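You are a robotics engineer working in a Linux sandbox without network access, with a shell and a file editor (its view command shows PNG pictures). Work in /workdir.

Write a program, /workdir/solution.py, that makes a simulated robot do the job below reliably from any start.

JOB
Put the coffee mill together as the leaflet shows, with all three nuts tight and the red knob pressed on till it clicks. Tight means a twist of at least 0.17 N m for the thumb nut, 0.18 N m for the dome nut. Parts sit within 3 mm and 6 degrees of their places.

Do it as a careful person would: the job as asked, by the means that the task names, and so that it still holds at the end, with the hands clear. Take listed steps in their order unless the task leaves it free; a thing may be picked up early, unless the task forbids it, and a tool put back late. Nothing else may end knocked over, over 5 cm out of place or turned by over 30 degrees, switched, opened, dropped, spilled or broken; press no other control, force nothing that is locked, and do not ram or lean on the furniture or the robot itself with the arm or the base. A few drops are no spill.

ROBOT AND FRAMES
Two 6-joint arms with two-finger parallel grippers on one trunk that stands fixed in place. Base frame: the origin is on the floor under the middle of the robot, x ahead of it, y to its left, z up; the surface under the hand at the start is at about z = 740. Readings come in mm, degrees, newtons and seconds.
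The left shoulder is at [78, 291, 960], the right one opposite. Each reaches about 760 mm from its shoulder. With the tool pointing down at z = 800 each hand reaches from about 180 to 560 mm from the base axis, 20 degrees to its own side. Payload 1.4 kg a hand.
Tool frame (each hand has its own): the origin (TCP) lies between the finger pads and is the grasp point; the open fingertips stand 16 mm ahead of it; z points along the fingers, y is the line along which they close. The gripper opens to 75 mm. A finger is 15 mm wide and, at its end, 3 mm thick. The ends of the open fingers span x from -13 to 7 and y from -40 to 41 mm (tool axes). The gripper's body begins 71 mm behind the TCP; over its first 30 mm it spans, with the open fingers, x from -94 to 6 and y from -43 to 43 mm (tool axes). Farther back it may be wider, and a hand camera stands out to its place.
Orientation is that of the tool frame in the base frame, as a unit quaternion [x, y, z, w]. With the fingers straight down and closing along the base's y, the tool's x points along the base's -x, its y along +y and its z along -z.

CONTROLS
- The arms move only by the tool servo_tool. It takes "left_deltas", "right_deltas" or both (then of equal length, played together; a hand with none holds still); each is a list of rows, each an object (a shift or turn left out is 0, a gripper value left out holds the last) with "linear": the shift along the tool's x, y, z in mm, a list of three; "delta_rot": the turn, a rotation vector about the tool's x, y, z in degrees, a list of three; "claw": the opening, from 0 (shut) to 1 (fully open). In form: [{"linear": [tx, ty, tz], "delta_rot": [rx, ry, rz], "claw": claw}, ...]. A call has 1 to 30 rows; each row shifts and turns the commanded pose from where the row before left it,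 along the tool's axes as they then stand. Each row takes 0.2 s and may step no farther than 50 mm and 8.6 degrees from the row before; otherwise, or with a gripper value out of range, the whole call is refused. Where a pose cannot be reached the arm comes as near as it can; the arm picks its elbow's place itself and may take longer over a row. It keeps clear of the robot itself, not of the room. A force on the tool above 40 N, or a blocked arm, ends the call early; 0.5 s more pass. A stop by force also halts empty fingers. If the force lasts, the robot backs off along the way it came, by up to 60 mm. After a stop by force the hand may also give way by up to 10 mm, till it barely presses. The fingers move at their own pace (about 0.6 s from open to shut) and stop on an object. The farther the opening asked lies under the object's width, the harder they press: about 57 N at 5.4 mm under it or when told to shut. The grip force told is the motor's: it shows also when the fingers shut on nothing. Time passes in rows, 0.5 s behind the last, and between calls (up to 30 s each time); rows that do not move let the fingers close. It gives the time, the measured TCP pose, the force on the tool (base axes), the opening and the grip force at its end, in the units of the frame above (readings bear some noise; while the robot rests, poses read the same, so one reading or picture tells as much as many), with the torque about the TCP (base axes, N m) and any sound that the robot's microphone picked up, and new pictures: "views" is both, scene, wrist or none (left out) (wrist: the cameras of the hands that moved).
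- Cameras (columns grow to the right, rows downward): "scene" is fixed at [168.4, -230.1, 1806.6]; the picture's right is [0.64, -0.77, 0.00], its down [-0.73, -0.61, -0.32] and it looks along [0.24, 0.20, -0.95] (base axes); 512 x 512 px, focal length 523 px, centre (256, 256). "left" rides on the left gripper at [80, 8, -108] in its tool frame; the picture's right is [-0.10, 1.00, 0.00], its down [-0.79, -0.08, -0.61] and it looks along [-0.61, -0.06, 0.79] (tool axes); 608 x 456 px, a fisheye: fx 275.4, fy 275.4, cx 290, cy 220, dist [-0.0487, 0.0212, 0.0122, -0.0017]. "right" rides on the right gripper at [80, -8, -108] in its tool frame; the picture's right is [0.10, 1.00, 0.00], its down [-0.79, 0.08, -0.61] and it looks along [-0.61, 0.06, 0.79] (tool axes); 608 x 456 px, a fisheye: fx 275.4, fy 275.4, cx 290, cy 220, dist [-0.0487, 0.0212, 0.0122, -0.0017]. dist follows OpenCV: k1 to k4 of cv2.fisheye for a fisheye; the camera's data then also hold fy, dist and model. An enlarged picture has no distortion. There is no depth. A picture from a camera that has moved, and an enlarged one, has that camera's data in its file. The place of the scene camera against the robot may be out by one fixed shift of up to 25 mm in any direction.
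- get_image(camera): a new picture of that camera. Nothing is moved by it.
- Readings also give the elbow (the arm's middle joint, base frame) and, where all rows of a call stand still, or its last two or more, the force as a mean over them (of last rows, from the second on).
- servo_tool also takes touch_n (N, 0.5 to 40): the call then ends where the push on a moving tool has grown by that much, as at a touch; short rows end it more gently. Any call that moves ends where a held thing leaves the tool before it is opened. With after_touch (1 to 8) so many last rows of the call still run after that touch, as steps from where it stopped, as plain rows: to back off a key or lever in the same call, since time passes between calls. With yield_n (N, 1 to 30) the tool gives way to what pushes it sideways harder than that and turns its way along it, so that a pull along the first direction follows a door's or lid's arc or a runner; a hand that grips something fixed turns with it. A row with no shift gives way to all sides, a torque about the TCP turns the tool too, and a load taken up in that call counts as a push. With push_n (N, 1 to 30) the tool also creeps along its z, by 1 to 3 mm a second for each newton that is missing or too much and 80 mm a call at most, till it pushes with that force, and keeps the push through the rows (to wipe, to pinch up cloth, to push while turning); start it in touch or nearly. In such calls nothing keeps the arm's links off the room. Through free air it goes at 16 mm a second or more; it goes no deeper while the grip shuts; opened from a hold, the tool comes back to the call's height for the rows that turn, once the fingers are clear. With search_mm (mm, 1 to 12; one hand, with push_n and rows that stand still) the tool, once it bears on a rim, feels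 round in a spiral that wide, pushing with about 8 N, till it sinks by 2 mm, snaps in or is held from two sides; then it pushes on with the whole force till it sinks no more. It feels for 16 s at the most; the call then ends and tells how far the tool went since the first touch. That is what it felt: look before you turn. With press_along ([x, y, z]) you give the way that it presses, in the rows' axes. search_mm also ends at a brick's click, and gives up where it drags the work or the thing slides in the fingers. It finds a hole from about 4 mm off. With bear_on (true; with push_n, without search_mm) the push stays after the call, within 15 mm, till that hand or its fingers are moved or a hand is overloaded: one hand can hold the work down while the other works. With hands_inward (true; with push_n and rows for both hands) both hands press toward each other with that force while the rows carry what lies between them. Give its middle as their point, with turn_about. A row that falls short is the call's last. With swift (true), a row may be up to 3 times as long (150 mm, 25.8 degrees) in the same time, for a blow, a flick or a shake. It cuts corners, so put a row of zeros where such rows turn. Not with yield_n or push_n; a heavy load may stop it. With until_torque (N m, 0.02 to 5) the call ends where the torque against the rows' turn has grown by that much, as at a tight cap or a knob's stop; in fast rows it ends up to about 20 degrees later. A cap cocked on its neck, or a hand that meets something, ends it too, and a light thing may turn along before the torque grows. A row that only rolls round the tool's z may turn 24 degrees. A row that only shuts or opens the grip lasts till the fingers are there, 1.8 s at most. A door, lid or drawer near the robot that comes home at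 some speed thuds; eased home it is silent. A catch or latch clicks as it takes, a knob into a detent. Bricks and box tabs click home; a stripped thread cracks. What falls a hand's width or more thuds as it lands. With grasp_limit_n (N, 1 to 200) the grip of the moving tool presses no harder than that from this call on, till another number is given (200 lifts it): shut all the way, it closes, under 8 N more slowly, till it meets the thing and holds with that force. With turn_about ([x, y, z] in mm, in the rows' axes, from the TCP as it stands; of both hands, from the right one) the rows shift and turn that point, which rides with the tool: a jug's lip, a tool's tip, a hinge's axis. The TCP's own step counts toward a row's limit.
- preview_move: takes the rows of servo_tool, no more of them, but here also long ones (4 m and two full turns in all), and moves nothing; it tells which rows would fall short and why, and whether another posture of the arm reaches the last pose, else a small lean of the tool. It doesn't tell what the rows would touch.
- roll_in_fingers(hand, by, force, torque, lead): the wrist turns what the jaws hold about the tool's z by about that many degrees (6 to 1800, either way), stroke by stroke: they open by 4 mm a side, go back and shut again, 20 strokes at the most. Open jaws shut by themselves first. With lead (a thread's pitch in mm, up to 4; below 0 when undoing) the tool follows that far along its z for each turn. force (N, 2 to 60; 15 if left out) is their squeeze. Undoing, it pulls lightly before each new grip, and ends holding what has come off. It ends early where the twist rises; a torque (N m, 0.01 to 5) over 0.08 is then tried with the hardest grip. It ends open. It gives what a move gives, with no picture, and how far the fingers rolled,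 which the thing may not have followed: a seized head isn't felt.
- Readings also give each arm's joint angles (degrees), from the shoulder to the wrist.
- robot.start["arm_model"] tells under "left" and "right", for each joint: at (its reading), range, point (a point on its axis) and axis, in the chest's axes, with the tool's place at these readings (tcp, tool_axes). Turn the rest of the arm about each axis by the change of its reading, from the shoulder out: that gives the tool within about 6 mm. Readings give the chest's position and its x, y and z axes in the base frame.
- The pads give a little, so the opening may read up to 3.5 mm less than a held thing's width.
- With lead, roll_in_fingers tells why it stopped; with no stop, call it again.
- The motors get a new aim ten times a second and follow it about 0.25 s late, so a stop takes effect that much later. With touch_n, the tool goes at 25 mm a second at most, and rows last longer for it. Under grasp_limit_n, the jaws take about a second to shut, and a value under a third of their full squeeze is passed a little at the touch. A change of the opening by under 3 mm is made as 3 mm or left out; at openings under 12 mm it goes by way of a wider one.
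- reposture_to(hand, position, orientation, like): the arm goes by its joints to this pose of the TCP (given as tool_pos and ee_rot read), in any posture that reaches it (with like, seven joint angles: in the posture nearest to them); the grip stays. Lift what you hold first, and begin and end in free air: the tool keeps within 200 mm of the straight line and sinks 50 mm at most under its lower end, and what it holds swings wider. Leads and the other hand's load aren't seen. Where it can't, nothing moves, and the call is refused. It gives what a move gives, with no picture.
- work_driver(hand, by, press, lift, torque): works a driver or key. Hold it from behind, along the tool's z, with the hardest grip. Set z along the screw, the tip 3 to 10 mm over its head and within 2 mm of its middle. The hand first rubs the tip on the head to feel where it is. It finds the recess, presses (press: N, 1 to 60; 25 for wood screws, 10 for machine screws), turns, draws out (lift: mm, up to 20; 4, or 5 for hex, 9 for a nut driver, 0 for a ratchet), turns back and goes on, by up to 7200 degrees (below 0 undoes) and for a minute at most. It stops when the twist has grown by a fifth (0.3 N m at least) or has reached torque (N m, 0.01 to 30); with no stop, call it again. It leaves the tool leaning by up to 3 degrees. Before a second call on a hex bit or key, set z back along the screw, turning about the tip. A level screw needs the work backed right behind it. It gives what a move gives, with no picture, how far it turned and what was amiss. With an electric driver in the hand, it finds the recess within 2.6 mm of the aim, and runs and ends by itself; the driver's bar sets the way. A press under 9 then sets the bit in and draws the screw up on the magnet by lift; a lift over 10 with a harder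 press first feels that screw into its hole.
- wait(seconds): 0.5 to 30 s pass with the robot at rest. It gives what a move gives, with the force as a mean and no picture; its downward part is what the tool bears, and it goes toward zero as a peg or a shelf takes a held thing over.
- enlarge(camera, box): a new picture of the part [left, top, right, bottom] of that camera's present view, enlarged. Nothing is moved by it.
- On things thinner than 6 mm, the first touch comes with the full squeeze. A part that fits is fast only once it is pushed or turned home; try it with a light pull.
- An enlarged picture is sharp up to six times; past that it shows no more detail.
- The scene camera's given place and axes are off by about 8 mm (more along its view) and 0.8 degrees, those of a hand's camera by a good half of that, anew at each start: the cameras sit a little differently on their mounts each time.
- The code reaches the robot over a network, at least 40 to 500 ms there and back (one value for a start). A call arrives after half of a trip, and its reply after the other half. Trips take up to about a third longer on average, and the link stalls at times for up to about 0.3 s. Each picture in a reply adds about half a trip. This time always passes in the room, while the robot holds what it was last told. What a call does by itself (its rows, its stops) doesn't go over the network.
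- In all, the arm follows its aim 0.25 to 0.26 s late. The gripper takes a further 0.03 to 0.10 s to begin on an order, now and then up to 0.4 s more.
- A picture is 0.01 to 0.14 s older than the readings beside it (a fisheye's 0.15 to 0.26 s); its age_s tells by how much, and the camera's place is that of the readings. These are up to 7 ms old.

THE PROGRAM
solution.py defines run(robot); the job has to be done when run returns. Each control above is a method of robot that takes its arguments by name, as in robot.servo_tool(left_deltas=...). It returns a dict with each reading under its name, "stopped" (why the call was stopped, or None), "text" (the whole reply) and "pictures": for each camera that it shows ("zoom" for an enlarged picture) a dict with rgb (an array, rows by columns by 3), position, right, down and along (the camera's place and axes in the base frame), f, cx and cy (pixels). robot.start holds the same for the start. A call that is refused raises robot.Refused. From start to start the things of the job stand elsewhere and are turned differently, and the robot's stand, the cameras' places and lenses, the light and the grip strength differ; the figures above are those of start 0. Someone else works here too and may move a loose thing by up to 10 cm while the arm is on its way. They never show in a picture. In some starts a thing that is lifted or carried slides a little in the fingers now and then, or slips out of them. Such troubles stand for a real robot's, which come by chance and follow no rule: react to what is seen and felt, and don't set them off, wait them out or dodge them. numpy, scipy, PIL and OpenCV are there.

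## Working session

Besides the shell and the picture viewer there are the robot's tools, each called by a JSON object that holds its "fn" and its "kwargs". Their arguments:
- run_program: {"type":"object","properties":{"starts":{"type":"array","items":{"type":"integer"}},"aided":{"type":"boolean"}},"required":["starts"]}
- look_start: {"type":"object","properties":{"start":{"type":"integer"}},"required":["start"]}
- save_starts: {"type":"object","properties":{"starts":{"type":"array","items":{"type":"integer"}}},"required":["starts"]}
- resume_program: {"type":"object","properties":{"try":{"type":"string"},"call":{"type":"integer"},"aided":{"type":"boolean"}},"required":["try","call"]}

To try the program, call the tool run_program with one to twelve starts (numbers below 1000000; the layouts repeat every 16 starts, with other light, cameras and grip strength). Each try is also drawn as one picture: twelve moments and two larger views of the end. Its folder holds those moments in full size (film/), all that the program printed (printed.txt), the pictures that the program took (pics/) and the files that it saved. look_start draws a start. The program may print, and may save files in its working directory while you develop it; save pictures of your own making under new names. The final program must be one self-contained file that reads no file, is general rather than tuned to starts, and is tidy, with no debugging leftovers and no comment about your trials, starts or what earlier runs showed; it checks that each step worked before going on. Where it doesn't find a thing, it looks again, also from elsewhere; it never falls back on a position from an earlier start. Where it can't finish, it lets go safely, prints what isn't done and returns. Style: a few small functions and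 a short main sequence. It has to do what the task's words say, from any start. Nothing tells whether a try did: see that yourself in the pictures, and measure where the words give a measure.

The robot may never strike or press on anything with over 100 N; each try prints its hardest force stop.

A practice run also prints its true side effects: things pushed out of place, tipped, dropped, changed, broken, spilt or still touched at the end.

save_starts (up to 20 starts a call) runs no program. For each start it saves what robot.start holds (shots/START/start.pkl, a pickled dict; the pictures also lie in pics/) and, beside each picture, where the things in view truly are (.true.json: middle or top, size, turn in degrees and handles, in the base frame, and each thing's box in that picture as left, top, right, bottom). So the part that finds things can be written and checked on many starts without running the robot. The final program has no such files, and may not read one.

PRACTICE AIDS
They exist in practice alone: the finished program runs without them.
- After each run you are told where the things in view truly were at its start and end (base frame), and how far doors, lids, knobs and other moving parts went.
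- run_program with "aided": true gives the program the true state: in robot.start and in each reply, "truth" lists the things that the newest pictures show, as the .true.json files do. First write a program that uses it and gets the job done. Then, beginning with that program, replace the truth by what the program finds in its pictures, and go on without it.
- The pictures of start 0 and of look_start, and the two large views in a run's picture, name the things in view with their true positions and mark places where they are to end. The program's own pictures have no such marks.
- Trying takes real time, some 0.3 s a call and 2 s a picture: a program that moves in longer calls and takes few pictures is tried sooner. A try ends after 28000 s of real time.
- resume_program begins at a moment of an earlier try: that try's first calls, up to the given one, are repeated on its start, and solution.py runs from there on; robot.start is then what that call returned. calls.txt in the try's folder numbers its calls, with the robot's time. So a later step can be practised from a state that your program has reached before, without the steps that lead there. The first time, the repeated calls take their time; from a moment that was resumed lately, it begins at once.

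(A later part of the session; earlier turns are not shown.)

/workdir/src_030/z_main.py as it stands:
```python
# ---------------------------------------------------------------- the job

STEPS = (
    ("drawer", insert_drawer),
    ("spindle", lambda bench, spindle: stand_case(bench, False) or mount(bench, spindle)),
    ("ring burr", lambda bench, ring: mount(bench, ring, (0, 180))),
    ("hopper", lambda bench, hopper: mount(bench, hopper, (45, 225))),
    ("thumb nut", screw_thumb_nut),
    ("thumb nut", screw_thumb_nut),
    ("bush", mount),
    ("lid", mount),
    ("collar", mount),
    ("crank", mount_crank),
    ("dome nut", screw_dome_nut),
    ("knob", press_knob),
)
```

```bash
cd /workdir; cat src/l_case.py src/m_crank.py
```

```text
# ---------------------------------------------------------------- the case and its drawer

DRAWER_HOME, PULL = shift(0, -62, 12), np.array([0, -26.7, 24.5])
SUPERSTRUCTURE = Shape().turned((36, TOP), (36, 200)).block((-62, 62), (-62, 62), (TOP, 120)).block((-48, 48), (-90, 0), (12, 57))


def awkwardness(case):
    """How hard it is for upright hands to turn the three nuts when the case stands so; at 9 they can't."""
    reach = min(norm(case[:2, 3] - shoulder(side)[:2]) for side in SIDES)
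    strokes = [max(stroke(side, case, stud) for side in SIDES) for stud in STUDS]
    if not 260 < reach < 375 or min(strokes) < 50:
        return 9
    return sum(100 / stroke for stroke in strokes) - 1.6 + max(0, reach - 355) / 40 + abs(case[1, 3]) / 400


def pushes(bench):
    """The ways of setting the shut fingers against the drawer's pull."""
    for yaw, tilt, lean_out in product(range(0, 360, 30), (0, 16, 32, 48), (12, 24)):
        hand = about((0, 0, 21), (lean_out, 0, 0)) @ pinching((0, 0, 21), yaw, tilt)
        skin = apply(hand, gripper(0).skin)
        for arm in bench.arms:
            yield Grip(arm, shift(y=PULL[1] - skin[skin[:, 2] < 33, 1].max()) @ hand, -SPARE)


def drawer_fits(bench, case):
    """Tells whether the hands can slide the drawer in when the case stands so."""
    trial, drawer = Bench(bench.arms, case), Thing("drawer", case @ DRAWER_HOME)
    trial.things += [thing for thing in bench.things if thing.kind not in SHAPES]
    out = case[:3, :3] @ (0, -1, 0)
    return (min(thing.gap(drawer.skin() + 125 * out) for thing in trial.things[1:]) > 12
            and any(grip.ease(trial, frame(out * DRAWER_LEFT_OUT) @ drawer.pose, 80 * out + (0, 0, 30), ()) > 0.6
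                    for grip in grips(trial, drawer, drawer.pose, (0, 16, 32)) if grip.pose[1, 3] < 10)
            and any(push.ease(trial, drawer.pose, 65 * out + (0, 0, 20), ()) > 0.5 for push in pushes(trial)))


def can_take(bench, part):
    return any(grip.ease(bench, part.pose, hover(part), [part]) > 0.35 for grip in grips(bench, part, part.pose))


def hemmed_in(bench, case):
    """The parts that can be taken now, but not when the mill is built up there."""
    trial = Bench(bench.arms, case)
    trial.things += [Thing("mill", case, SUPERSTRUCTURE)] + [thing for thing in bench.things[2:] if thing.carrier is None]
    return [part for part in bench.loose() if not can_take(trial, part) and can_take(bench, part)]


def zone(start, goal, lane):
    """The corners of the ground that the case needs on its way, and the drawer before it."""
    corners = [apply(between(start, goal, share), list(product((-70, 70), (-70, 70), [0]))) for share in np.linspace(0, 1, 13)]
    return corners + [apply(goal, list(product((-44, 44), (-200, -70), [0])))] * lane


def stand_for(bench, lane):
    """The best pose for the case, with a lane for the drawer or handy for the nuts, and what is in the way."""
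    now, options = on_mat(*bench.case.pose[:2, 3], heading(bench.case.pose[:3, 0])), []
    for dx, dy, by in product(range(-300, 141, 20), range(-160, 161, 20), range(-180, 180, 12)):
        case = shift(dx, dy) @ now @ turn(z=by)
        effort = (np.hypot(dx, dy) / 250 + abs(by) / 150 + (by / 130) ** 2 + 1) * any((dx, dy, by))
        later = min(awkwardness(case), 1.8 + norm(case[:2, 3] - (300, 0)) / 250 if lane else 9)
        if bench.trunk.pose[0, 3] + 265 < case[0, 3] < 600 and later < 9:
            options.append((effort + later, case, any((dx, dy, by))))
    things = [thing for thing in bench.things if thing.carrier is None and thing not in (bench.case, bench.trunk)]
    costs = [{"spindle": 2.5, "drawer": 1.5}.get(thing.kind, 1) if thing.kind in KIT and can_take(bench, thing) else 99
             for thing in things]
    marks = np.array([footprint([thing.skin()], 16) for thing in things] + [~bench.inside(-5)])
    marks[:, footprint([bench.case.skin()], 3)] = False
    lane_marks = marks & np.array([thing.kind != "drawer" for thing in things] + [True])[:, None, None]
    best = (50, None, [])
    for effort, case, moves in sorted(options, key=lambda option: option[0]):
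        if effort < best[0]:
            blocking = marks[:, footprint(zone(now, case, False))].any(1) | lane_marks[:, footprint(zone(case, case, lane))].any(1)
            cost = effort + np.dot(costs + [99], blocking)
            if cost < best[0] and (not lane or drawer_fits(bench, case)):
                best = (cost, case if moves else None, [thing for thing, blocks in zip(things, blocking) if blocks])
    if best[0] == 50:
        raise Failed("there is no good place for the case")
    return best[1:]


def skim(bench, goal):
    """Carries the case toward a pose, just over the mat, as far as one grip serves."""
    case = bench.case
    pairs = rated(bench, case, case.pose, grips(bench, case, case.pose, TILTS[:6]))
    for share in (1, 0.7, 0.5, 0.3):
        stop = between(level(case.pose), goal, share)
        halfway = between(level(case.pose), goal, share / 2)
        plan = choose(bench, case, [pair for pair in pairs if pair[1].ease(bench, halfway, hover(case), [case]) > 0], [stop], hover(case))
        if plan:
            break
    else:
        raise Failed("no grip serves for the case")
    grip, arm = plan[0], plan[0].arm
    log("skim", arm.side, share, slant(grip.pose), grip.pose[:3, 3], stop[:2, 3], heading(stop[:3, 0]))
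    take(bench, case, grip)
    start = level(case.pose)
    steps = int(norm(untwist(inv(start) @ stop) / (10, 10, 10, 4, 4, 4))) + 1
    arm.move(above(start @ inv(case.local), 14))
    arm.follow([arm.solve(above(between(start, stop, k / steps) @ inv(case.local), 14)) for k in range(1, steps + 1)])
    log("skimmed", untwist(inv(stop) @ case.pose))
    arm.move(above(stop @ inv(case.local), 2))
    arm.load = NO_LOAD
    arm.move(stop @ inv(case.local))
    log("lowered", untwist(inv(stop) @ case.pose))
    let_go(arm, case, hover(case))
    see_mill(bench, arm.look(case.middle(), 140))


def find_case(bench):
    """Looks for the case where it was, and then all round there."""
    case = bench.case
    view, now = bench.watch(case.middle(), 170, [case, *bench.carried(case)]), on_mat(*case.pose[:2, 3], heading(case.pose[:3, 0]))
    case.put(now)
    pose, found, _ = see_case(view, now, bench.solids([case]))
    if found < 0.6:
        view = view.arm.look()
        guesses = [shift(x, y) @ now @ turn(z=yaw) for x, y, yaw in product((-70, 0, 70), (-70, 0, 70), range(-40, 41, 8))]
        case.put(seek(view, CASE, guesses, 45, within(15, 3), tries=8, slack=3)[0])
        view = bench.watch(case.middle(), 170, [case, *bench.carried(case)])
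        pose, found, _ = see_case(view, case.pose, bench.solids([case]))
    log("case", case, view, pose, found, [])
    case.put(now if found < 0.5 else pose)
    if found < 0.5:
        raise Failed("the case was not found")


def stand_case(bench, lane):
    """Clears the ground that is needed and moves the case, till it stands well."""
    for _ in range(5):
        goal, blocking = stand_for(bench, lane)
        stand = bench.case.pose if goal is None else goal
        blocking += [part for part in hemmed_in(bench, stand) if part not in blocking]
        log("stand", stand[:2, 3], heading(stand[:3, 0]), goal is None, [thing.kind for thing in blocking])
        later = stand if awkwardness(stand) < 1.8 else on_mat(300, 0, heading(stand[:3, 0]))
        bench.reserved = footprint(zone(level(bench.case.pose), stand, lane) + zone(stand, later, False), 20)
        for part in sorted(blocking, key=lambda part: -norm(part.middle() - bench.case.middle())):
            carry(bench, part, shifting(bench, part, part.middle()))
        if goal is None:
            return
        skim(bench, goal)
    raise Failed("the case does not come to stand well")


def push_home(bench, drawer):
    """Pushes the drawer in by its pull, with the shut fingers."""
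    home = bench.case.pose @ DRAWER_HOME
    _, ahead, higher = apply(inv(home) @ drawer.pose, PULL) - PULL
    out = 9 - ahead
    push = max(pushes(bench), key=lambda push: push.ease(bench, home, -out * home[:3, 1], [drawer])
               * (1.2 if norm(push.arm.pose[:3, 3] - home[:3, 3]) < 200 else 1))
    arm = push.arm

    def hand(out, up=0):
        return bench.case.pose @ DRAWER_HOME @ shift(0, -out, up) @ push.pose

    log("push", arm.side, slant(push.pose), heading(push.pose[:3, 1]) - 90)
    arm.jaws(0)
    bench.travel(arm, hand(out, 25))
    see_mill(bench, arm.look(bench.case.middle(), 140))
    arm.move(hand(out, 0.7 * higher), 1.5)
    arm.follow(arm.straight(hand(-8), step=6))
    log("pushed", untwist(inv(hand(0)) @ arm.pose), arm.reply[arm.side + "_contact_force"])
    arm.move(hand(12))
    drawer.put(bench.case.pose @ DRAWER_HOME, bench.case)
    bench.travel(arm, raised(arm, arm.joints, 100))


def shut_drawer(bench, drawer):
    """Looks at the drawer in the case, and pushes it till it is home."""
    drawer.seat.local = DRAWER_HOME
    for tolerance in (1.5, 2, 2.5, 2.5, 2.8):
        drawer.seat.watch(70, 0.5)
        if drawer.seat.miss()[2] < tolerance:
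            return
        push_home(bench, drawer)
    raise Failed("the drawer does not go home")


def insert_drawer(bench, drawer):
    if drawer.carrier is None or drawer.seat.miss()[2] > 90:
        stand_case(bench, True)
        bench.reserved[:] = False
        fitting = Fitting(bench, drawer, [0], (0, -62))
        fitting.enter(fitting.seat.entries[0], 16)
        fitting.look()
        fitting.slide(DRAWER_LEFT_OUT)
        let_go(fitting.arm, drawer, (0, 0, 30), bench.case)
    shut_drawer(bench, drawer)
# ---------------------------------------------------------------- the crank, its nut and its knob

SWEEP = Shape().turned((32, 190), (112, 258), (130, 298), (130, 420), outline=False)


def see_square(bench, spindle):
    """Finds how the spindle's square end is turned."""
    view = bench.watch(apply(spindle.pose, (0, 0, 80)), 45, bench.carried(bench.case))
    see_mill(bench, view)
    see_spindle(bench, view)
    others = bench.solids([spindle]) + spindle.solids()
    pose, found, _ = max((fit([view], SQUARE, spindle.pose @ turn(z=yaw), within(0.3, (0.1, 0.1, 1)), 0.3, others)
                          for yaw in range(0, 90, 3)), key=lambda result: result[1])
    log("square", Thing("square", spindle.pose, SQUARE), view, pose, found, others)
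    spindle.put(spindle.pose @ turn(z=heading((inv(spindle.pose) @ pose)[:3, 0])), bench.case)


def mount_crank(bench, crank):
    """Sets the crank on the spindle's tip, and tries it a little turned either way till it takes the square."""
    if seated(crank):
        return
    if crank.carrier is None:
        see_square(bench, bench.named("spindle")[0])
    fitting = Fitting(bench, crank, range(0, 360, 90), usable=lambda grip: grip.width > 20 and slant(grip.pose) < 35)
    fitting.enter(fitting.seat.entries[0])
    first = fitting.seat.local
    for yaw in (0, 5, -5, 10, -10, 15, -15, 22, -22):
        fitting.arm.move(fitting.hand(13))
        fitting.seat.local = first @ turn(z=yaw)
        fitting.arm.move(fitting.hand(13), 1.5)
        if fitting.lower(-2, 2.5, (0.8,)):
            break
    else:
        raise Failed("the crank does not take the square")
    fitting.leave()
    if not seated(crank):
        raise Failed("the crank is not on its seat")


def crank_at(bench, angle):
    """The crank's pose when it points so far from the case's x."""
    crank = bench.named("crank")[0]
    return bench.case.pose @ turn(z=angle - heading(crank.local[:3, 0])) @ crank.local


def watch_crank(bench):
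    """Looks where the crank points, from the case's x."""
    crank = bench.named("crank")[0]
    view = bench.watch(apply(crank.pose, (20, 0, -20)), 120, bench.carried(bench.case))
    see_mill(bench, view)
    see_crank(bench, view)
    return heading(crank.local[:3, 0])


def forks(bench, arms, yaws, tilts):
    """The ways of putting two fingers round the crank's end, or round the knob on it."""
    height, width = (27, 28) if bench.carried(bench.named("crank")[0]) else (1, 20)
    return [Grip(arm, pinching((82, 0, height + tilt / 30), yaw, tilt) @ shift(z=tilt / 20), width)
            for arm, yaw, tilt in product(arms, yaws, tilts)]


def fork(bench, grip):
    """Puts two fingers round the crank's end, with a little play."""
    arm, crank = grip.arm, bench.named("crank")[0]
    arm.jaws(grip.opening + 8)
    bench.travel(arm, above(crank.pose @ grip.pose, 40))
    arm.resync()
    view = arm.look(apply(crank.pose, (40, 0, -20)), 120)
    see_mill(bench, view)
    see_crank(bench, view)
    arm.move(above(crank.pose @ grip.pose, 40), 3)
    arm.move(crank.pose @ grip.pose, 1.5)
    arm.jaws(grip.width + 2)


def unfork(arm):
    arm.busy = False
    arm.jaws(arm.width + SPARE + 6)
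    arm.move(above(arm.pose, 40))


def lead_round(grip, poses):
    """Leads the crank through these poses; that it rattles between the fingers does no harm."""
    for k in range(1, len(poses), 6):
        with suppress(Slipped):
            grip.arm.follow([grip.arm.solve(pose @ grip.pose) for pose in poses[k:k + 6]])
    with suppress(Slipped):
        grip.arm.settle(poses[-1] @ grip.pose, 0.8)


def turn_crank(bench, wanted, tolerance):
    """Leads the crank round till it points the wanted way."""
    crank = bench.named("crank")[0]
    turning = [crank, *bench.carried(crank)]
    for _ in range(6):
        angle = watch_crank(bench)
        by = wrap(wanted - angle)
        log("crank", angle, by)
        if abs(by) < tolerance:
            return
        options = [(share * min(grip.ease(bench, crank_at(bench, angle + by * part), hover(crank), turning)
                                for part in (0, share / 2, share)) ** 0.3, share, grip)
                   for share in (1, 0.6, 0.3) for grip in forks(bench, bench.arms, (0, 30, -30, 180, 150, 210), (0, 20, 40))]
        worth, share, grip = max(options, key=lambda option: option[0])
        if worth == 0:
            raise Failed("no hand gets to the crank")
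        fork(bench, grip)
        lead_round(grip, [crank_at(bench, step) for step in np.linspace(angle, angle + by * share, int(abs(by * share) / 5) + 2)])
        crank.put(crank_at(bench, angle + by * share), bench.case)
        unfork(grip.arm)
    raise Failed("the crank does not point the right way")


def steadying(bench, arm):
    """Where the crank should point for this hand to hold it, clear of the one that turns the nut, and the grip."""
    crank, now, options = bench.named("crank")[0], watch_crank(bench), []
    sweep = Thing("sweep", bench.case.pose, SWEEP)
    for by, grip in product(range(-180, 180, 12), forks(bench, [arm], (180, 160, 200, 140, 220), (60, 70, 80))):
        pose = crank_at(bench, now + by)
        ease = grip.ease(bench, pose, hover(crank), [crank]) / (1 - slant(grip.pose) / 100)
        if ease > 0:
            room = min(sweep.gap(apply(above(pose @ grip.pose, up), gripper(grip.opening).skin)) for up in (0, 20))
            options.append((ease + min(room, 10) / 30 - abs(by) / 1000 - 0.2 * (by != 0), now + by, grip))
    if not options:
        raise Failed("no hand gets to the crank")
    log("steadying", max(options, key=lambda option: option[0])[:2], now)
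    return max(options, key=lambda option: option[0])[1:]


def screw_dome_nut(bench, nut):
    """One hand holds the crank while the other turns the nut."""
    arm = min(bench.arms, key=lambda arm: norm(bench.case.pose[:2, 3] - shoulder(arm.side)[:2]))
    angle, grip = steadying(bench, bench.other(arm))
    if abs(wrap(angle - heading(bench.named("crank")[0].local[:3, 0]))) > 5:
        turn_crank(bench, angle, 5)
    screwing = Screwing(bench, nut, arm, (0, 0))
    arm.busy = True
    fork(bench, grip)
    arm.busy, grip.arm.busy = False, True
    screwing.finish()
    bench.park(arm)
    unfork(grip.arm)


def press_knob(bench, knob):
    """Presses on the knob with the fingertips, harder and harder, till it clicks."""
    tips = [Grip(arm, pinching((0, 0, 35.5), yaw, tilt), 7 - SPARE) for arm, yaw, tilt in product(bench.arms, ROUND, (0, 10, 20))]
    pairs = rated(bench, knob, knob.pose, tips)
    if not pairs:
        raise Failed("no hand gets to the knob")
    arm, on_top = pairs[0][1].arm, pairs[0][1].pose
    approach(bench, knob, pairs[0][1])
    try:
        for force in range(6, 31 if bench.mishaps else 27, 4):
            if not arm.clicks:
                arm.load = ((0, 0, 16), -force)
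                arm.move(knob.seat.pose() @ on_top)
                log("press", force, untwist(inv(knob.seat.pose()) @ arm.pose @ inv(on_top)), arm.reply[arm.side + "_contact_force"], arm.clicks)
    finally:
        arm.load = NO_LOAD
    arm.move(above(arm.pose, 30))


def mount_knob(bench, knob):
    if not knob.mounted():
        turn_crank(bench, 0, 3)
        fitting = Fitting(bench, knob, ROUND, (82, 0), lambda grip: slant(grip.pose) < 30)
        for arm in bench.arms:
            arm.clicks = 0
        fitting.enter(fitting.seat.entries[0])
        fitting.slide(3)
        fitting.leave()
    if not any(arm.clicks for arm in bench.arms):
        press_knob(bench, knob)
    knob.seat.watch(8)
    if not (any(arm.clicks for arm in bench.arms) and seated(knob)):
        raise Failed("the knob did not click home")
```

```bash
cd /workdir; cat src/z_main.py
```

```text
# ---------------------------------------------------------------- the job

def withdraw(bench, arm):
    """Takes a hand back from its work, with the part that it still holds."""
    arm.busy = False
    arm.resync()
    for thing in bench.carried(arm):
        if thing is bench.case or arm.width < 3:
            thing.put(thing.pose)
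            thing.astray, arm.load = True, NO_LOAD
    if not bench.carried(arm):
        arm.jaws(min(OPEN, arm.width + SPARE))
    if arm.haven is not None:
        haven, arm.haven = arm.haven, None
        arm.shunned.append(arm.bound_for)
        arm.move(haven)


def free_hands(bench):
    for arm in bench.arms:
        withdraw(bench, arm)
    for part in [part for arm in bench.arms for part in bench.carried(arm)]:
        carry(bench, part, shifting(bench, part, part.middle()))


def on_mill(part, enough):
    """Looks from two sides whether a part that was on its way to its seat has come to rest there."""
    for aside in (0, 40) if part.seat else ():
        with suppress(Lost):
            part.seat.watch(part.seat.clear, enough, aside)
            part.astray = False
            return True
    return False


def recover(bench):
    """After a mishap: frees the hands, and finds the case and whatever has gone astray."""
    free_hands(bench)
    find_case(bench)
    gone = [part for part in bench.things if part.astray and part.kind in KIT and not part.fitted and not on_mill(part, 0.6)]
    for part in gone:
        bench.things.remove(part)
        bench.last_seen = part.middle()
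    if missing(bench) - {"block"}:
        survey(bench, bench.last_seen)
    bench.things += [part for part in gone if part.kind in missing(bench) and on_mill(part, 0.42)]


def next_part(bench, kind):
    """The part of a kind that is to be fitted next: one that is on the mill already, or else the nearest."""
    parts = [part for part in bench.named(kind) if not part.fitted]
    if not parts:
        raise Failed(f"the {kind} was not found")
    return min(parts, key=lambda part: part.pose[0, 3] * (part.carrier is None))


def persist(bench, work):
    """Does a piece of work, putting things in order and trying again after a mishap."""
    for bench.mishaps in range(7):
        try:
            if bench.mishaps:
                recover(bench)
            return work()
        except (Failed, ValueError) as mishap:
            print(f"Held up: {mishap}.")
            log("mishap", mishap)
    raise Failed("it went wrong too often")


def assemble(bench, kind, step):
    part = next_part(bench, kind)
    step(bench, part)
    part.fitted = True


def mount_spindle(bench, spindle):
    if spindle.carrier is None:
        stand_case(bench, False)
        shut_drawer(bench, bench.named("drawer")[0])
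    mount(bench, spindle)


def mount_bush(bench, bush):
    bench.named("hopper")[0].seat.watch(3)
    mount(bench, bush)


def last_touches(bench):
    turn_crank(bench, 0, 1.2)
    shut_drawer(bench, bench.named("drawer")[0])


STEPS = (
    ("drawer", insert_drawer),
    ("spindle", mount_spindle),
    ("ring burr", lambda bench, ring: mount(bench, ring, (0, 180))),
    ("hopper", lambda bench, hopper: mount(bench, hopper, (45, 225))),
    ("thumb nut", screw_thumb_nut),
    ("thumb nut", screw_thumb_nut),
    ("bush", mount_bush),
    ("lid", mount),
    ("collar", mount),
    ("crank", mount_crank),
    ("dome nut", screw_dome_nut),
    ("knob", mount_knob),
)


def leave_off(bench):
    """Sets down whatever is still held, and takes the hands clear."""
    for work in [lambda: free_hands(bench)] + [lambda arm=arm: bench.park(arm) for arm in bench.arms]:
        for _ in range(3):
            with suppress(Failed, ValueError):
                work()
                break


def run(robot):
    arms, bench = [Arm(robot, side) for side in SIDES], None
    to_do = [kind for kind, _ in STEPS] + ["last check"]
    try:
        bench = Bench(arms, calibrate(arms))
        persist(bench, lambda: survey(bench))
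        for kind, step in STEPS:
            persist(bench, lambda: assemble(bench, kind, step))
            log("done", kind, bench)
            to_do.pop(0)
        persist(bench, lambda: last_touches(bench))
        print("The mill is together.")
    except Failed as mishap:
        print(f"Stopped, as {mishap}. Not done: {', '.join(to_do)}.")
    if bench:
        leave_off(bench)
```

```bash
cd /workdir/dev; cat t_f3.py; cat ed.py; for s in 20 24 35 46; do echo == $s; grep -E "!!|SOUND|== done" ../runs/036_start$s/log.txt | cut -c1-170; done
```

```text
from rep import *
ims=[]
hand=hand_shape(OPEN)
for run in sorted(glob.glob('/workdir/runs/03[46]_start*')):
  if not os.path.exists(run+'/0.pkl'): continue
  n,b=load(run+'/0.pkl')
  for a in b.arms:
    fs=sorted(glob.glob(f'{run}/pics/*_{a.side}.png'),key=lambda f:int(os.path.basename(f).split('_')[0]))[:6]
    V=[View(picture(f),a.mount) for f in fs]
    guesses=[frame(a.mount[:3,2]*d) for d in range(-14,15,2)]
    t=time.time(); R=[seek(v,hand,guesses,12,within(5,.3),tries=15,slack=.7) for v in V]; t=(time.time()-t)/len(V)
    best=max((fit(V,hand,r[0],within(5,.3),1) for r in R),key=lambda r:r[1])
    print(run[-11:],a.side[0],'%.2f'%best[1],np.round(untwist(best[0])[:3],1),'old',np.round(untwist(a.mount@a.fingers)[:3]-untwist(best[0])[:3],1),' '.join('%.2f/%.1f'%(r[1],norm(r[0][:3,3]-best[0][:3,3])) for r in R),'%.1fs'%t)
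    if run[-2:] in('17','35','22') and a.side=='left': ims+=[cv2.resize(draw(v,hand,best[0])[150:456,100:480],None,fx=1.2,fy=1.2,interpolation=cv2.INTER_CUBIC) for v in V[:3]]
show(ims,3,1)
def edit(p,*pairs):
    p='/workdir/src/'+p; s=open(p).read()
    for a,b in pairs:
        assert s.count(a)==1,(p,a,s.count(a))
        s=s.replace(a,b)
    open(p,'w').write(s)
== 20
[102] !! the right arm was held up: stopped in row 10 (right hand): the held thing left the tool; the commanded pose is now the measured one <assemble insert_drawer stand
== done drawer clock None
== done spindle clock None
== done ring burr clock None
== done hopper clock None
== done thumb nut clock 940.0
== done thumb nut clock 1174.4
== done bush clock None
== done lid clock None
== done collar clock None
== done crank clock None
== done dome nut clock 1762.5
[949] !! the knob is not on the mill <assemble mount_knob leave see>
[962] !! the knob is not on the mill <assemble mount_knob press_knob approach locate see>
[977] !! the knob is not on the mill <assemble mount_knob press_knob approach locate see>
[990] !! the knob is not on the mill <assemble mount_knob press_knob approach locate see>
[1021] SOUND snap
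== done knob clock None
== 24
== done drawer clock None
== done spindle clock None
[262] !! the ring burr does not go in <assemble <lambda> mount enter>
[333] !! the ring burr does not go in <assemble <lambda> mount enter>
[403] !! the ring burr does not go in <assemble <lambda> mount enter>
[465] !! the ring burr does not go in <assemble <lambda> mount enter>
[538] !! the ring burr does not go in <assemble <lambda> mount enter>
== done ring burr clock None
== done hopper clock None
[653] !! the left arm can't reach there <assemble screw_thumb_nut __init__ __init__ fetch pick_up take approach move follow>
== done thumb nut clock 2197.4
== done thumb nut clock 2431.3
== done bush clock None
== done lid clock None
[1110] !! the right arm was held up: stopped in row 7 (right hand): the held thing left the tool; the commanded pose is now the measured one <assemble mount __init__ trav
== done collar clock None
== done crank clock None
== done dome nut clock 3154.0
[1418] !! the crank is not to be seen <assemble mount_knob __init__ look find see_spindle see_crank>
[1479] SOUND snap
== done knob clock None
== 35
== done drawer clock None
== done spindle clock None
== done ring burr clock None
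== done hopper clock None
== done thumb nut clock 1069.6
== done thumb nut clock 1274.7
== done bush clock None
[690] !! the left arm can't reach there <assemble mount enter lower move follow>
[740] !! the lid is not on the mill <assemble mount leave see>
== done lid clock None
== done collar clock None
== done crank clock None
== done dome nut clock 1909.5
[1020] SOUND snap
== done knob clock None
[1029] !! the right arm can't reach there <last_touches turn_crank fork move follow>
== 46
[122] !! the left arm was held up: out of reach <assemble insert_drawer __init__ fetch pick_up take jaws send>
[140] !! the left arm was held up: stopped in row 4 (left hand): the force on the tool passed its limit at 50 N (the readings are from after the stop); the commanded pose
== done drawer clock None
== done spindle clock None
== done ring burr clock None
== done hopper clock None
== done thumb nut clock 1026.7
== done thumb nut clock 1275.1
== done bush clock None
== done lid clock None
== done collar clock None
== done crank clock None
[908] !! the dome nut was missed by the fingers <assemble screw_dome_nut finish tighten>
== done dome nut clock 2141.9
[1142] SOUND snap
== done knob clock None
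```

```bash
cd /workdir/dev; for s in 17 22 23 27 29 31; do echo == $s; grep -E "!!|SOUND|== done" ../runs/036_start$s/log.txt | cut -c1-190; done
```

```text
== 17
[174] !! the case was missed by the fingers <assemble insert_drawer stand_case skim take>
[302] !! the case was missed by the fingers <assemble insert_drawer stand_case skim take>
[434] !! the case was missed by the fingers <assemble insert_drawer stand_case skim take>
[550] !! the case was missed by the fingers <assemble insert_drawer stand_case skim take>
[703] !! the drawer was missed by the fingers <assemble insert_drawer __init__ fetch pick_up take>
[823] !! the drawer was missed by the fingers <assemble insert_drawer __init__ fetch pick_up take>
[962] !! the drawer was missed by the fingers <assemble insert_drawer __init__ fetch pick_up take>
== 22
[102] !! the left arm was held up: stopped in row 4 (left hand): the force on the tool passed its limit at 40 N (the readings are from after the stop); the commanded pose is now the measured
[119] !! the left arm was held up: stopped in row 4 (left hand): the force on the tool passed its limit at 50 N (the readings are from after the stop); the commanded pose is now the measured
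== done drawer clock None
== done spindle clock None
== done ring burr clock None
== done hopper clock None
== done thumb nut clock 938.7
== done thumb nut clock 1318.2
[673] !! the bush is not where it was <assemble mount_bush mount __init__ fetch pick_up take approach locate>
[712] !! the bush is not where it was <assemble mount_bush mount __init__ fetch pick_up take approach locate>
== done bush clock None
== done lid clock None
== done collar clock None
[941] !! the crank is not on the mill <assemble mount_crank leave see>
[1092] !! the crank is not on the mill <assemble mount_crank leave see>
[1217] !! the crank was not found <assemble next_part>
[1322] !! the crank was not found <assemble next_part>
[1445] !! the crank was not found <assemble next_part>
[1554] !! the crank was not found <assemble next_part>
[1588] !! the crank is not where it was <assemble mount_crank __init__ fetch carry pick_up take approach locate>
== 23
[101] !! the right arm was held up: stopped in row 19 (right hand): the held thing left the tool; the commanded pose is now the measured one <assemble insert_drawer stand_case skim follow se
[139] !! the drawer is not where it was <assemble insert_drawer __init__ fetch carry pick_up take approach locate>
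== done drawer clock None
== done spindle clock None
== done ring burr clock None
== done hopper clock None
== done thumb nut clock 1171.5
== done thumb nut clock 1368.7
[593] !! the bush is not where it was <assemble mount_bush mount __init__ fetch pick_up take approach locate>
== done bush clock None
== done lid clock None
== done collar clock None
[761] !! no grip serves for the crank <assemble mount_crank __init__ fetch carry>
[775] !! the left arm can't reach there <assemble mount_crank __init__ fetch pick_up take approach move follow>
[785] !! no grip serves for the crank <assemble mount_crank __init__ fetch carry>
[794] !! no grip serves for the crank <assemble mount_crank __init__ fetch carry>
[803] !! no grip serves for the crank <assemble mount_crank __init__ fetch carry>
[812] !! no grip serves for the crank <assemble mount_crank __init__ fetch carry>
[821] !! no grip serves for the crank <assemble mount_crank __init__ fetch carry>
== 27
[255] !! the drawer is not where it was <assemble insert_drawer __init__ fetch pick_up take approach locate>
[293] !! the dome nut is not where it was <assemble insert_drawer stand_case carry pick_up take approach locate>
[329] !! the dome nut is not where it was <assemble insert_drawer stand_case carry pick_up take approach locate>
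[363] !! the dome nut is not where it was <assemble insert_drawer stand_case carry pick_up take approach locate>
== done drawer clock None
== done spindle clock None
== done ring burr clock None
== done hopper clock None
== done thumb nut clock 1813.7
== done thumb nut clock 2070.0
== done bush clock None
== done lid clock None
== done collar clock None
[996] !! the crank is not on the mill <assemble mount_crank leave see>
== done crank clock None
[1156] !! the dome nut is not where it was <assemble screw_dome_nut __init__ __init__ fetch carry pick_up take approach locate>
[1190] !! the dome nut is not where it was <assemble screw_dome_nut __init__ __init__ fetch carry pick_up take approach locate>
[1236] !! the dome nut is not where it was <assemble screw_dome_nut __init__ __init__ fetch carry pick_up take approach locate>
[1269] !! the dome nut is not where it was <assemble screw_dome_nut __init__ __init__ fetch carry pick_up take approach locate>
[1304] !! the dome nut is not where it was <assemble screw_dome_nut __init__ __init__ fetch carry pick_up take approach locate>
[1338] !! the dome nut is not where it was <assemble screw_dome_nut __init__ __init__ fetch carry pick_up take approach locate>
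[1373] !! the dome nut is not where it was <assemble screw_dome_nut __init__ __init__ fetch carry pick_up take approach locate>
== 29
== done drawer clock None
== done spindle clock None
== done ring burr clock None
[333] !! the hopper was missed by the fingers <assemble <lambda> mount __init__ fetch pick_up take>
== done hopper clock None
[411] !! the thumb nut is not where it was <assemble screw_thumb_nut __init__ __init__ fetch pick_up take approach locate>
[466] !! the left arm was held up: stopped in row 4 (left hand): the force on the tool passed its limit at 40 N (the readings are from after the stop); the commanded pose is now the measured
[536] !! the left arm was held up: stopped in row 4 (left hand): the force on the tool passed its limit at 40 N (the readings are from after the stop); the commanded pose is now the measured
[686] !! the thumb nut can't be got hold of the right way <assemble screw_thumb_nut __init__ __init__ fetch>
[829] !! the thumb nut can't be got hold of the right way <assemble screw_thumb_nut __init__ __init__ fetch>
[964] !! the thumb nut can't be got hold of the right way <assemble screw_thumb_nut __init__ __init__ fetch>
[1103] !! the thumb nut can't be got hold of the right way <assemble screw_thumb_nut __init__ __init__ fetch>
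== 31
== done drawer clock None
== done spindle clock None
== done ring burr clock None
== done hopper clock None
== done thumb nut clock 945.5
== done thumb nut clock 1186.5
== done bush clock None
== done lid clock None
[707] !! the collar is not where it was <assemble mount __init__ fetch pick_up take approach locate>
[738] !! the right arm can't reach there <assemble mount __init__ fetch pick_up take approach move follow>
[746] !! no grip serves for the collar <assemble mount __init__ fetch carry>
[753] !! no grip serves for the collar <assemble mount __init__ fetch carry>
[760] !! no grip serves for the collar <assemble mount __init__ fetch carry>
[767] !! no grip serves for the collar <assemble mount __init__ fetch carry>
[774] !! no grip serves for the collar <assemble mount __init__ fetch carry>
```

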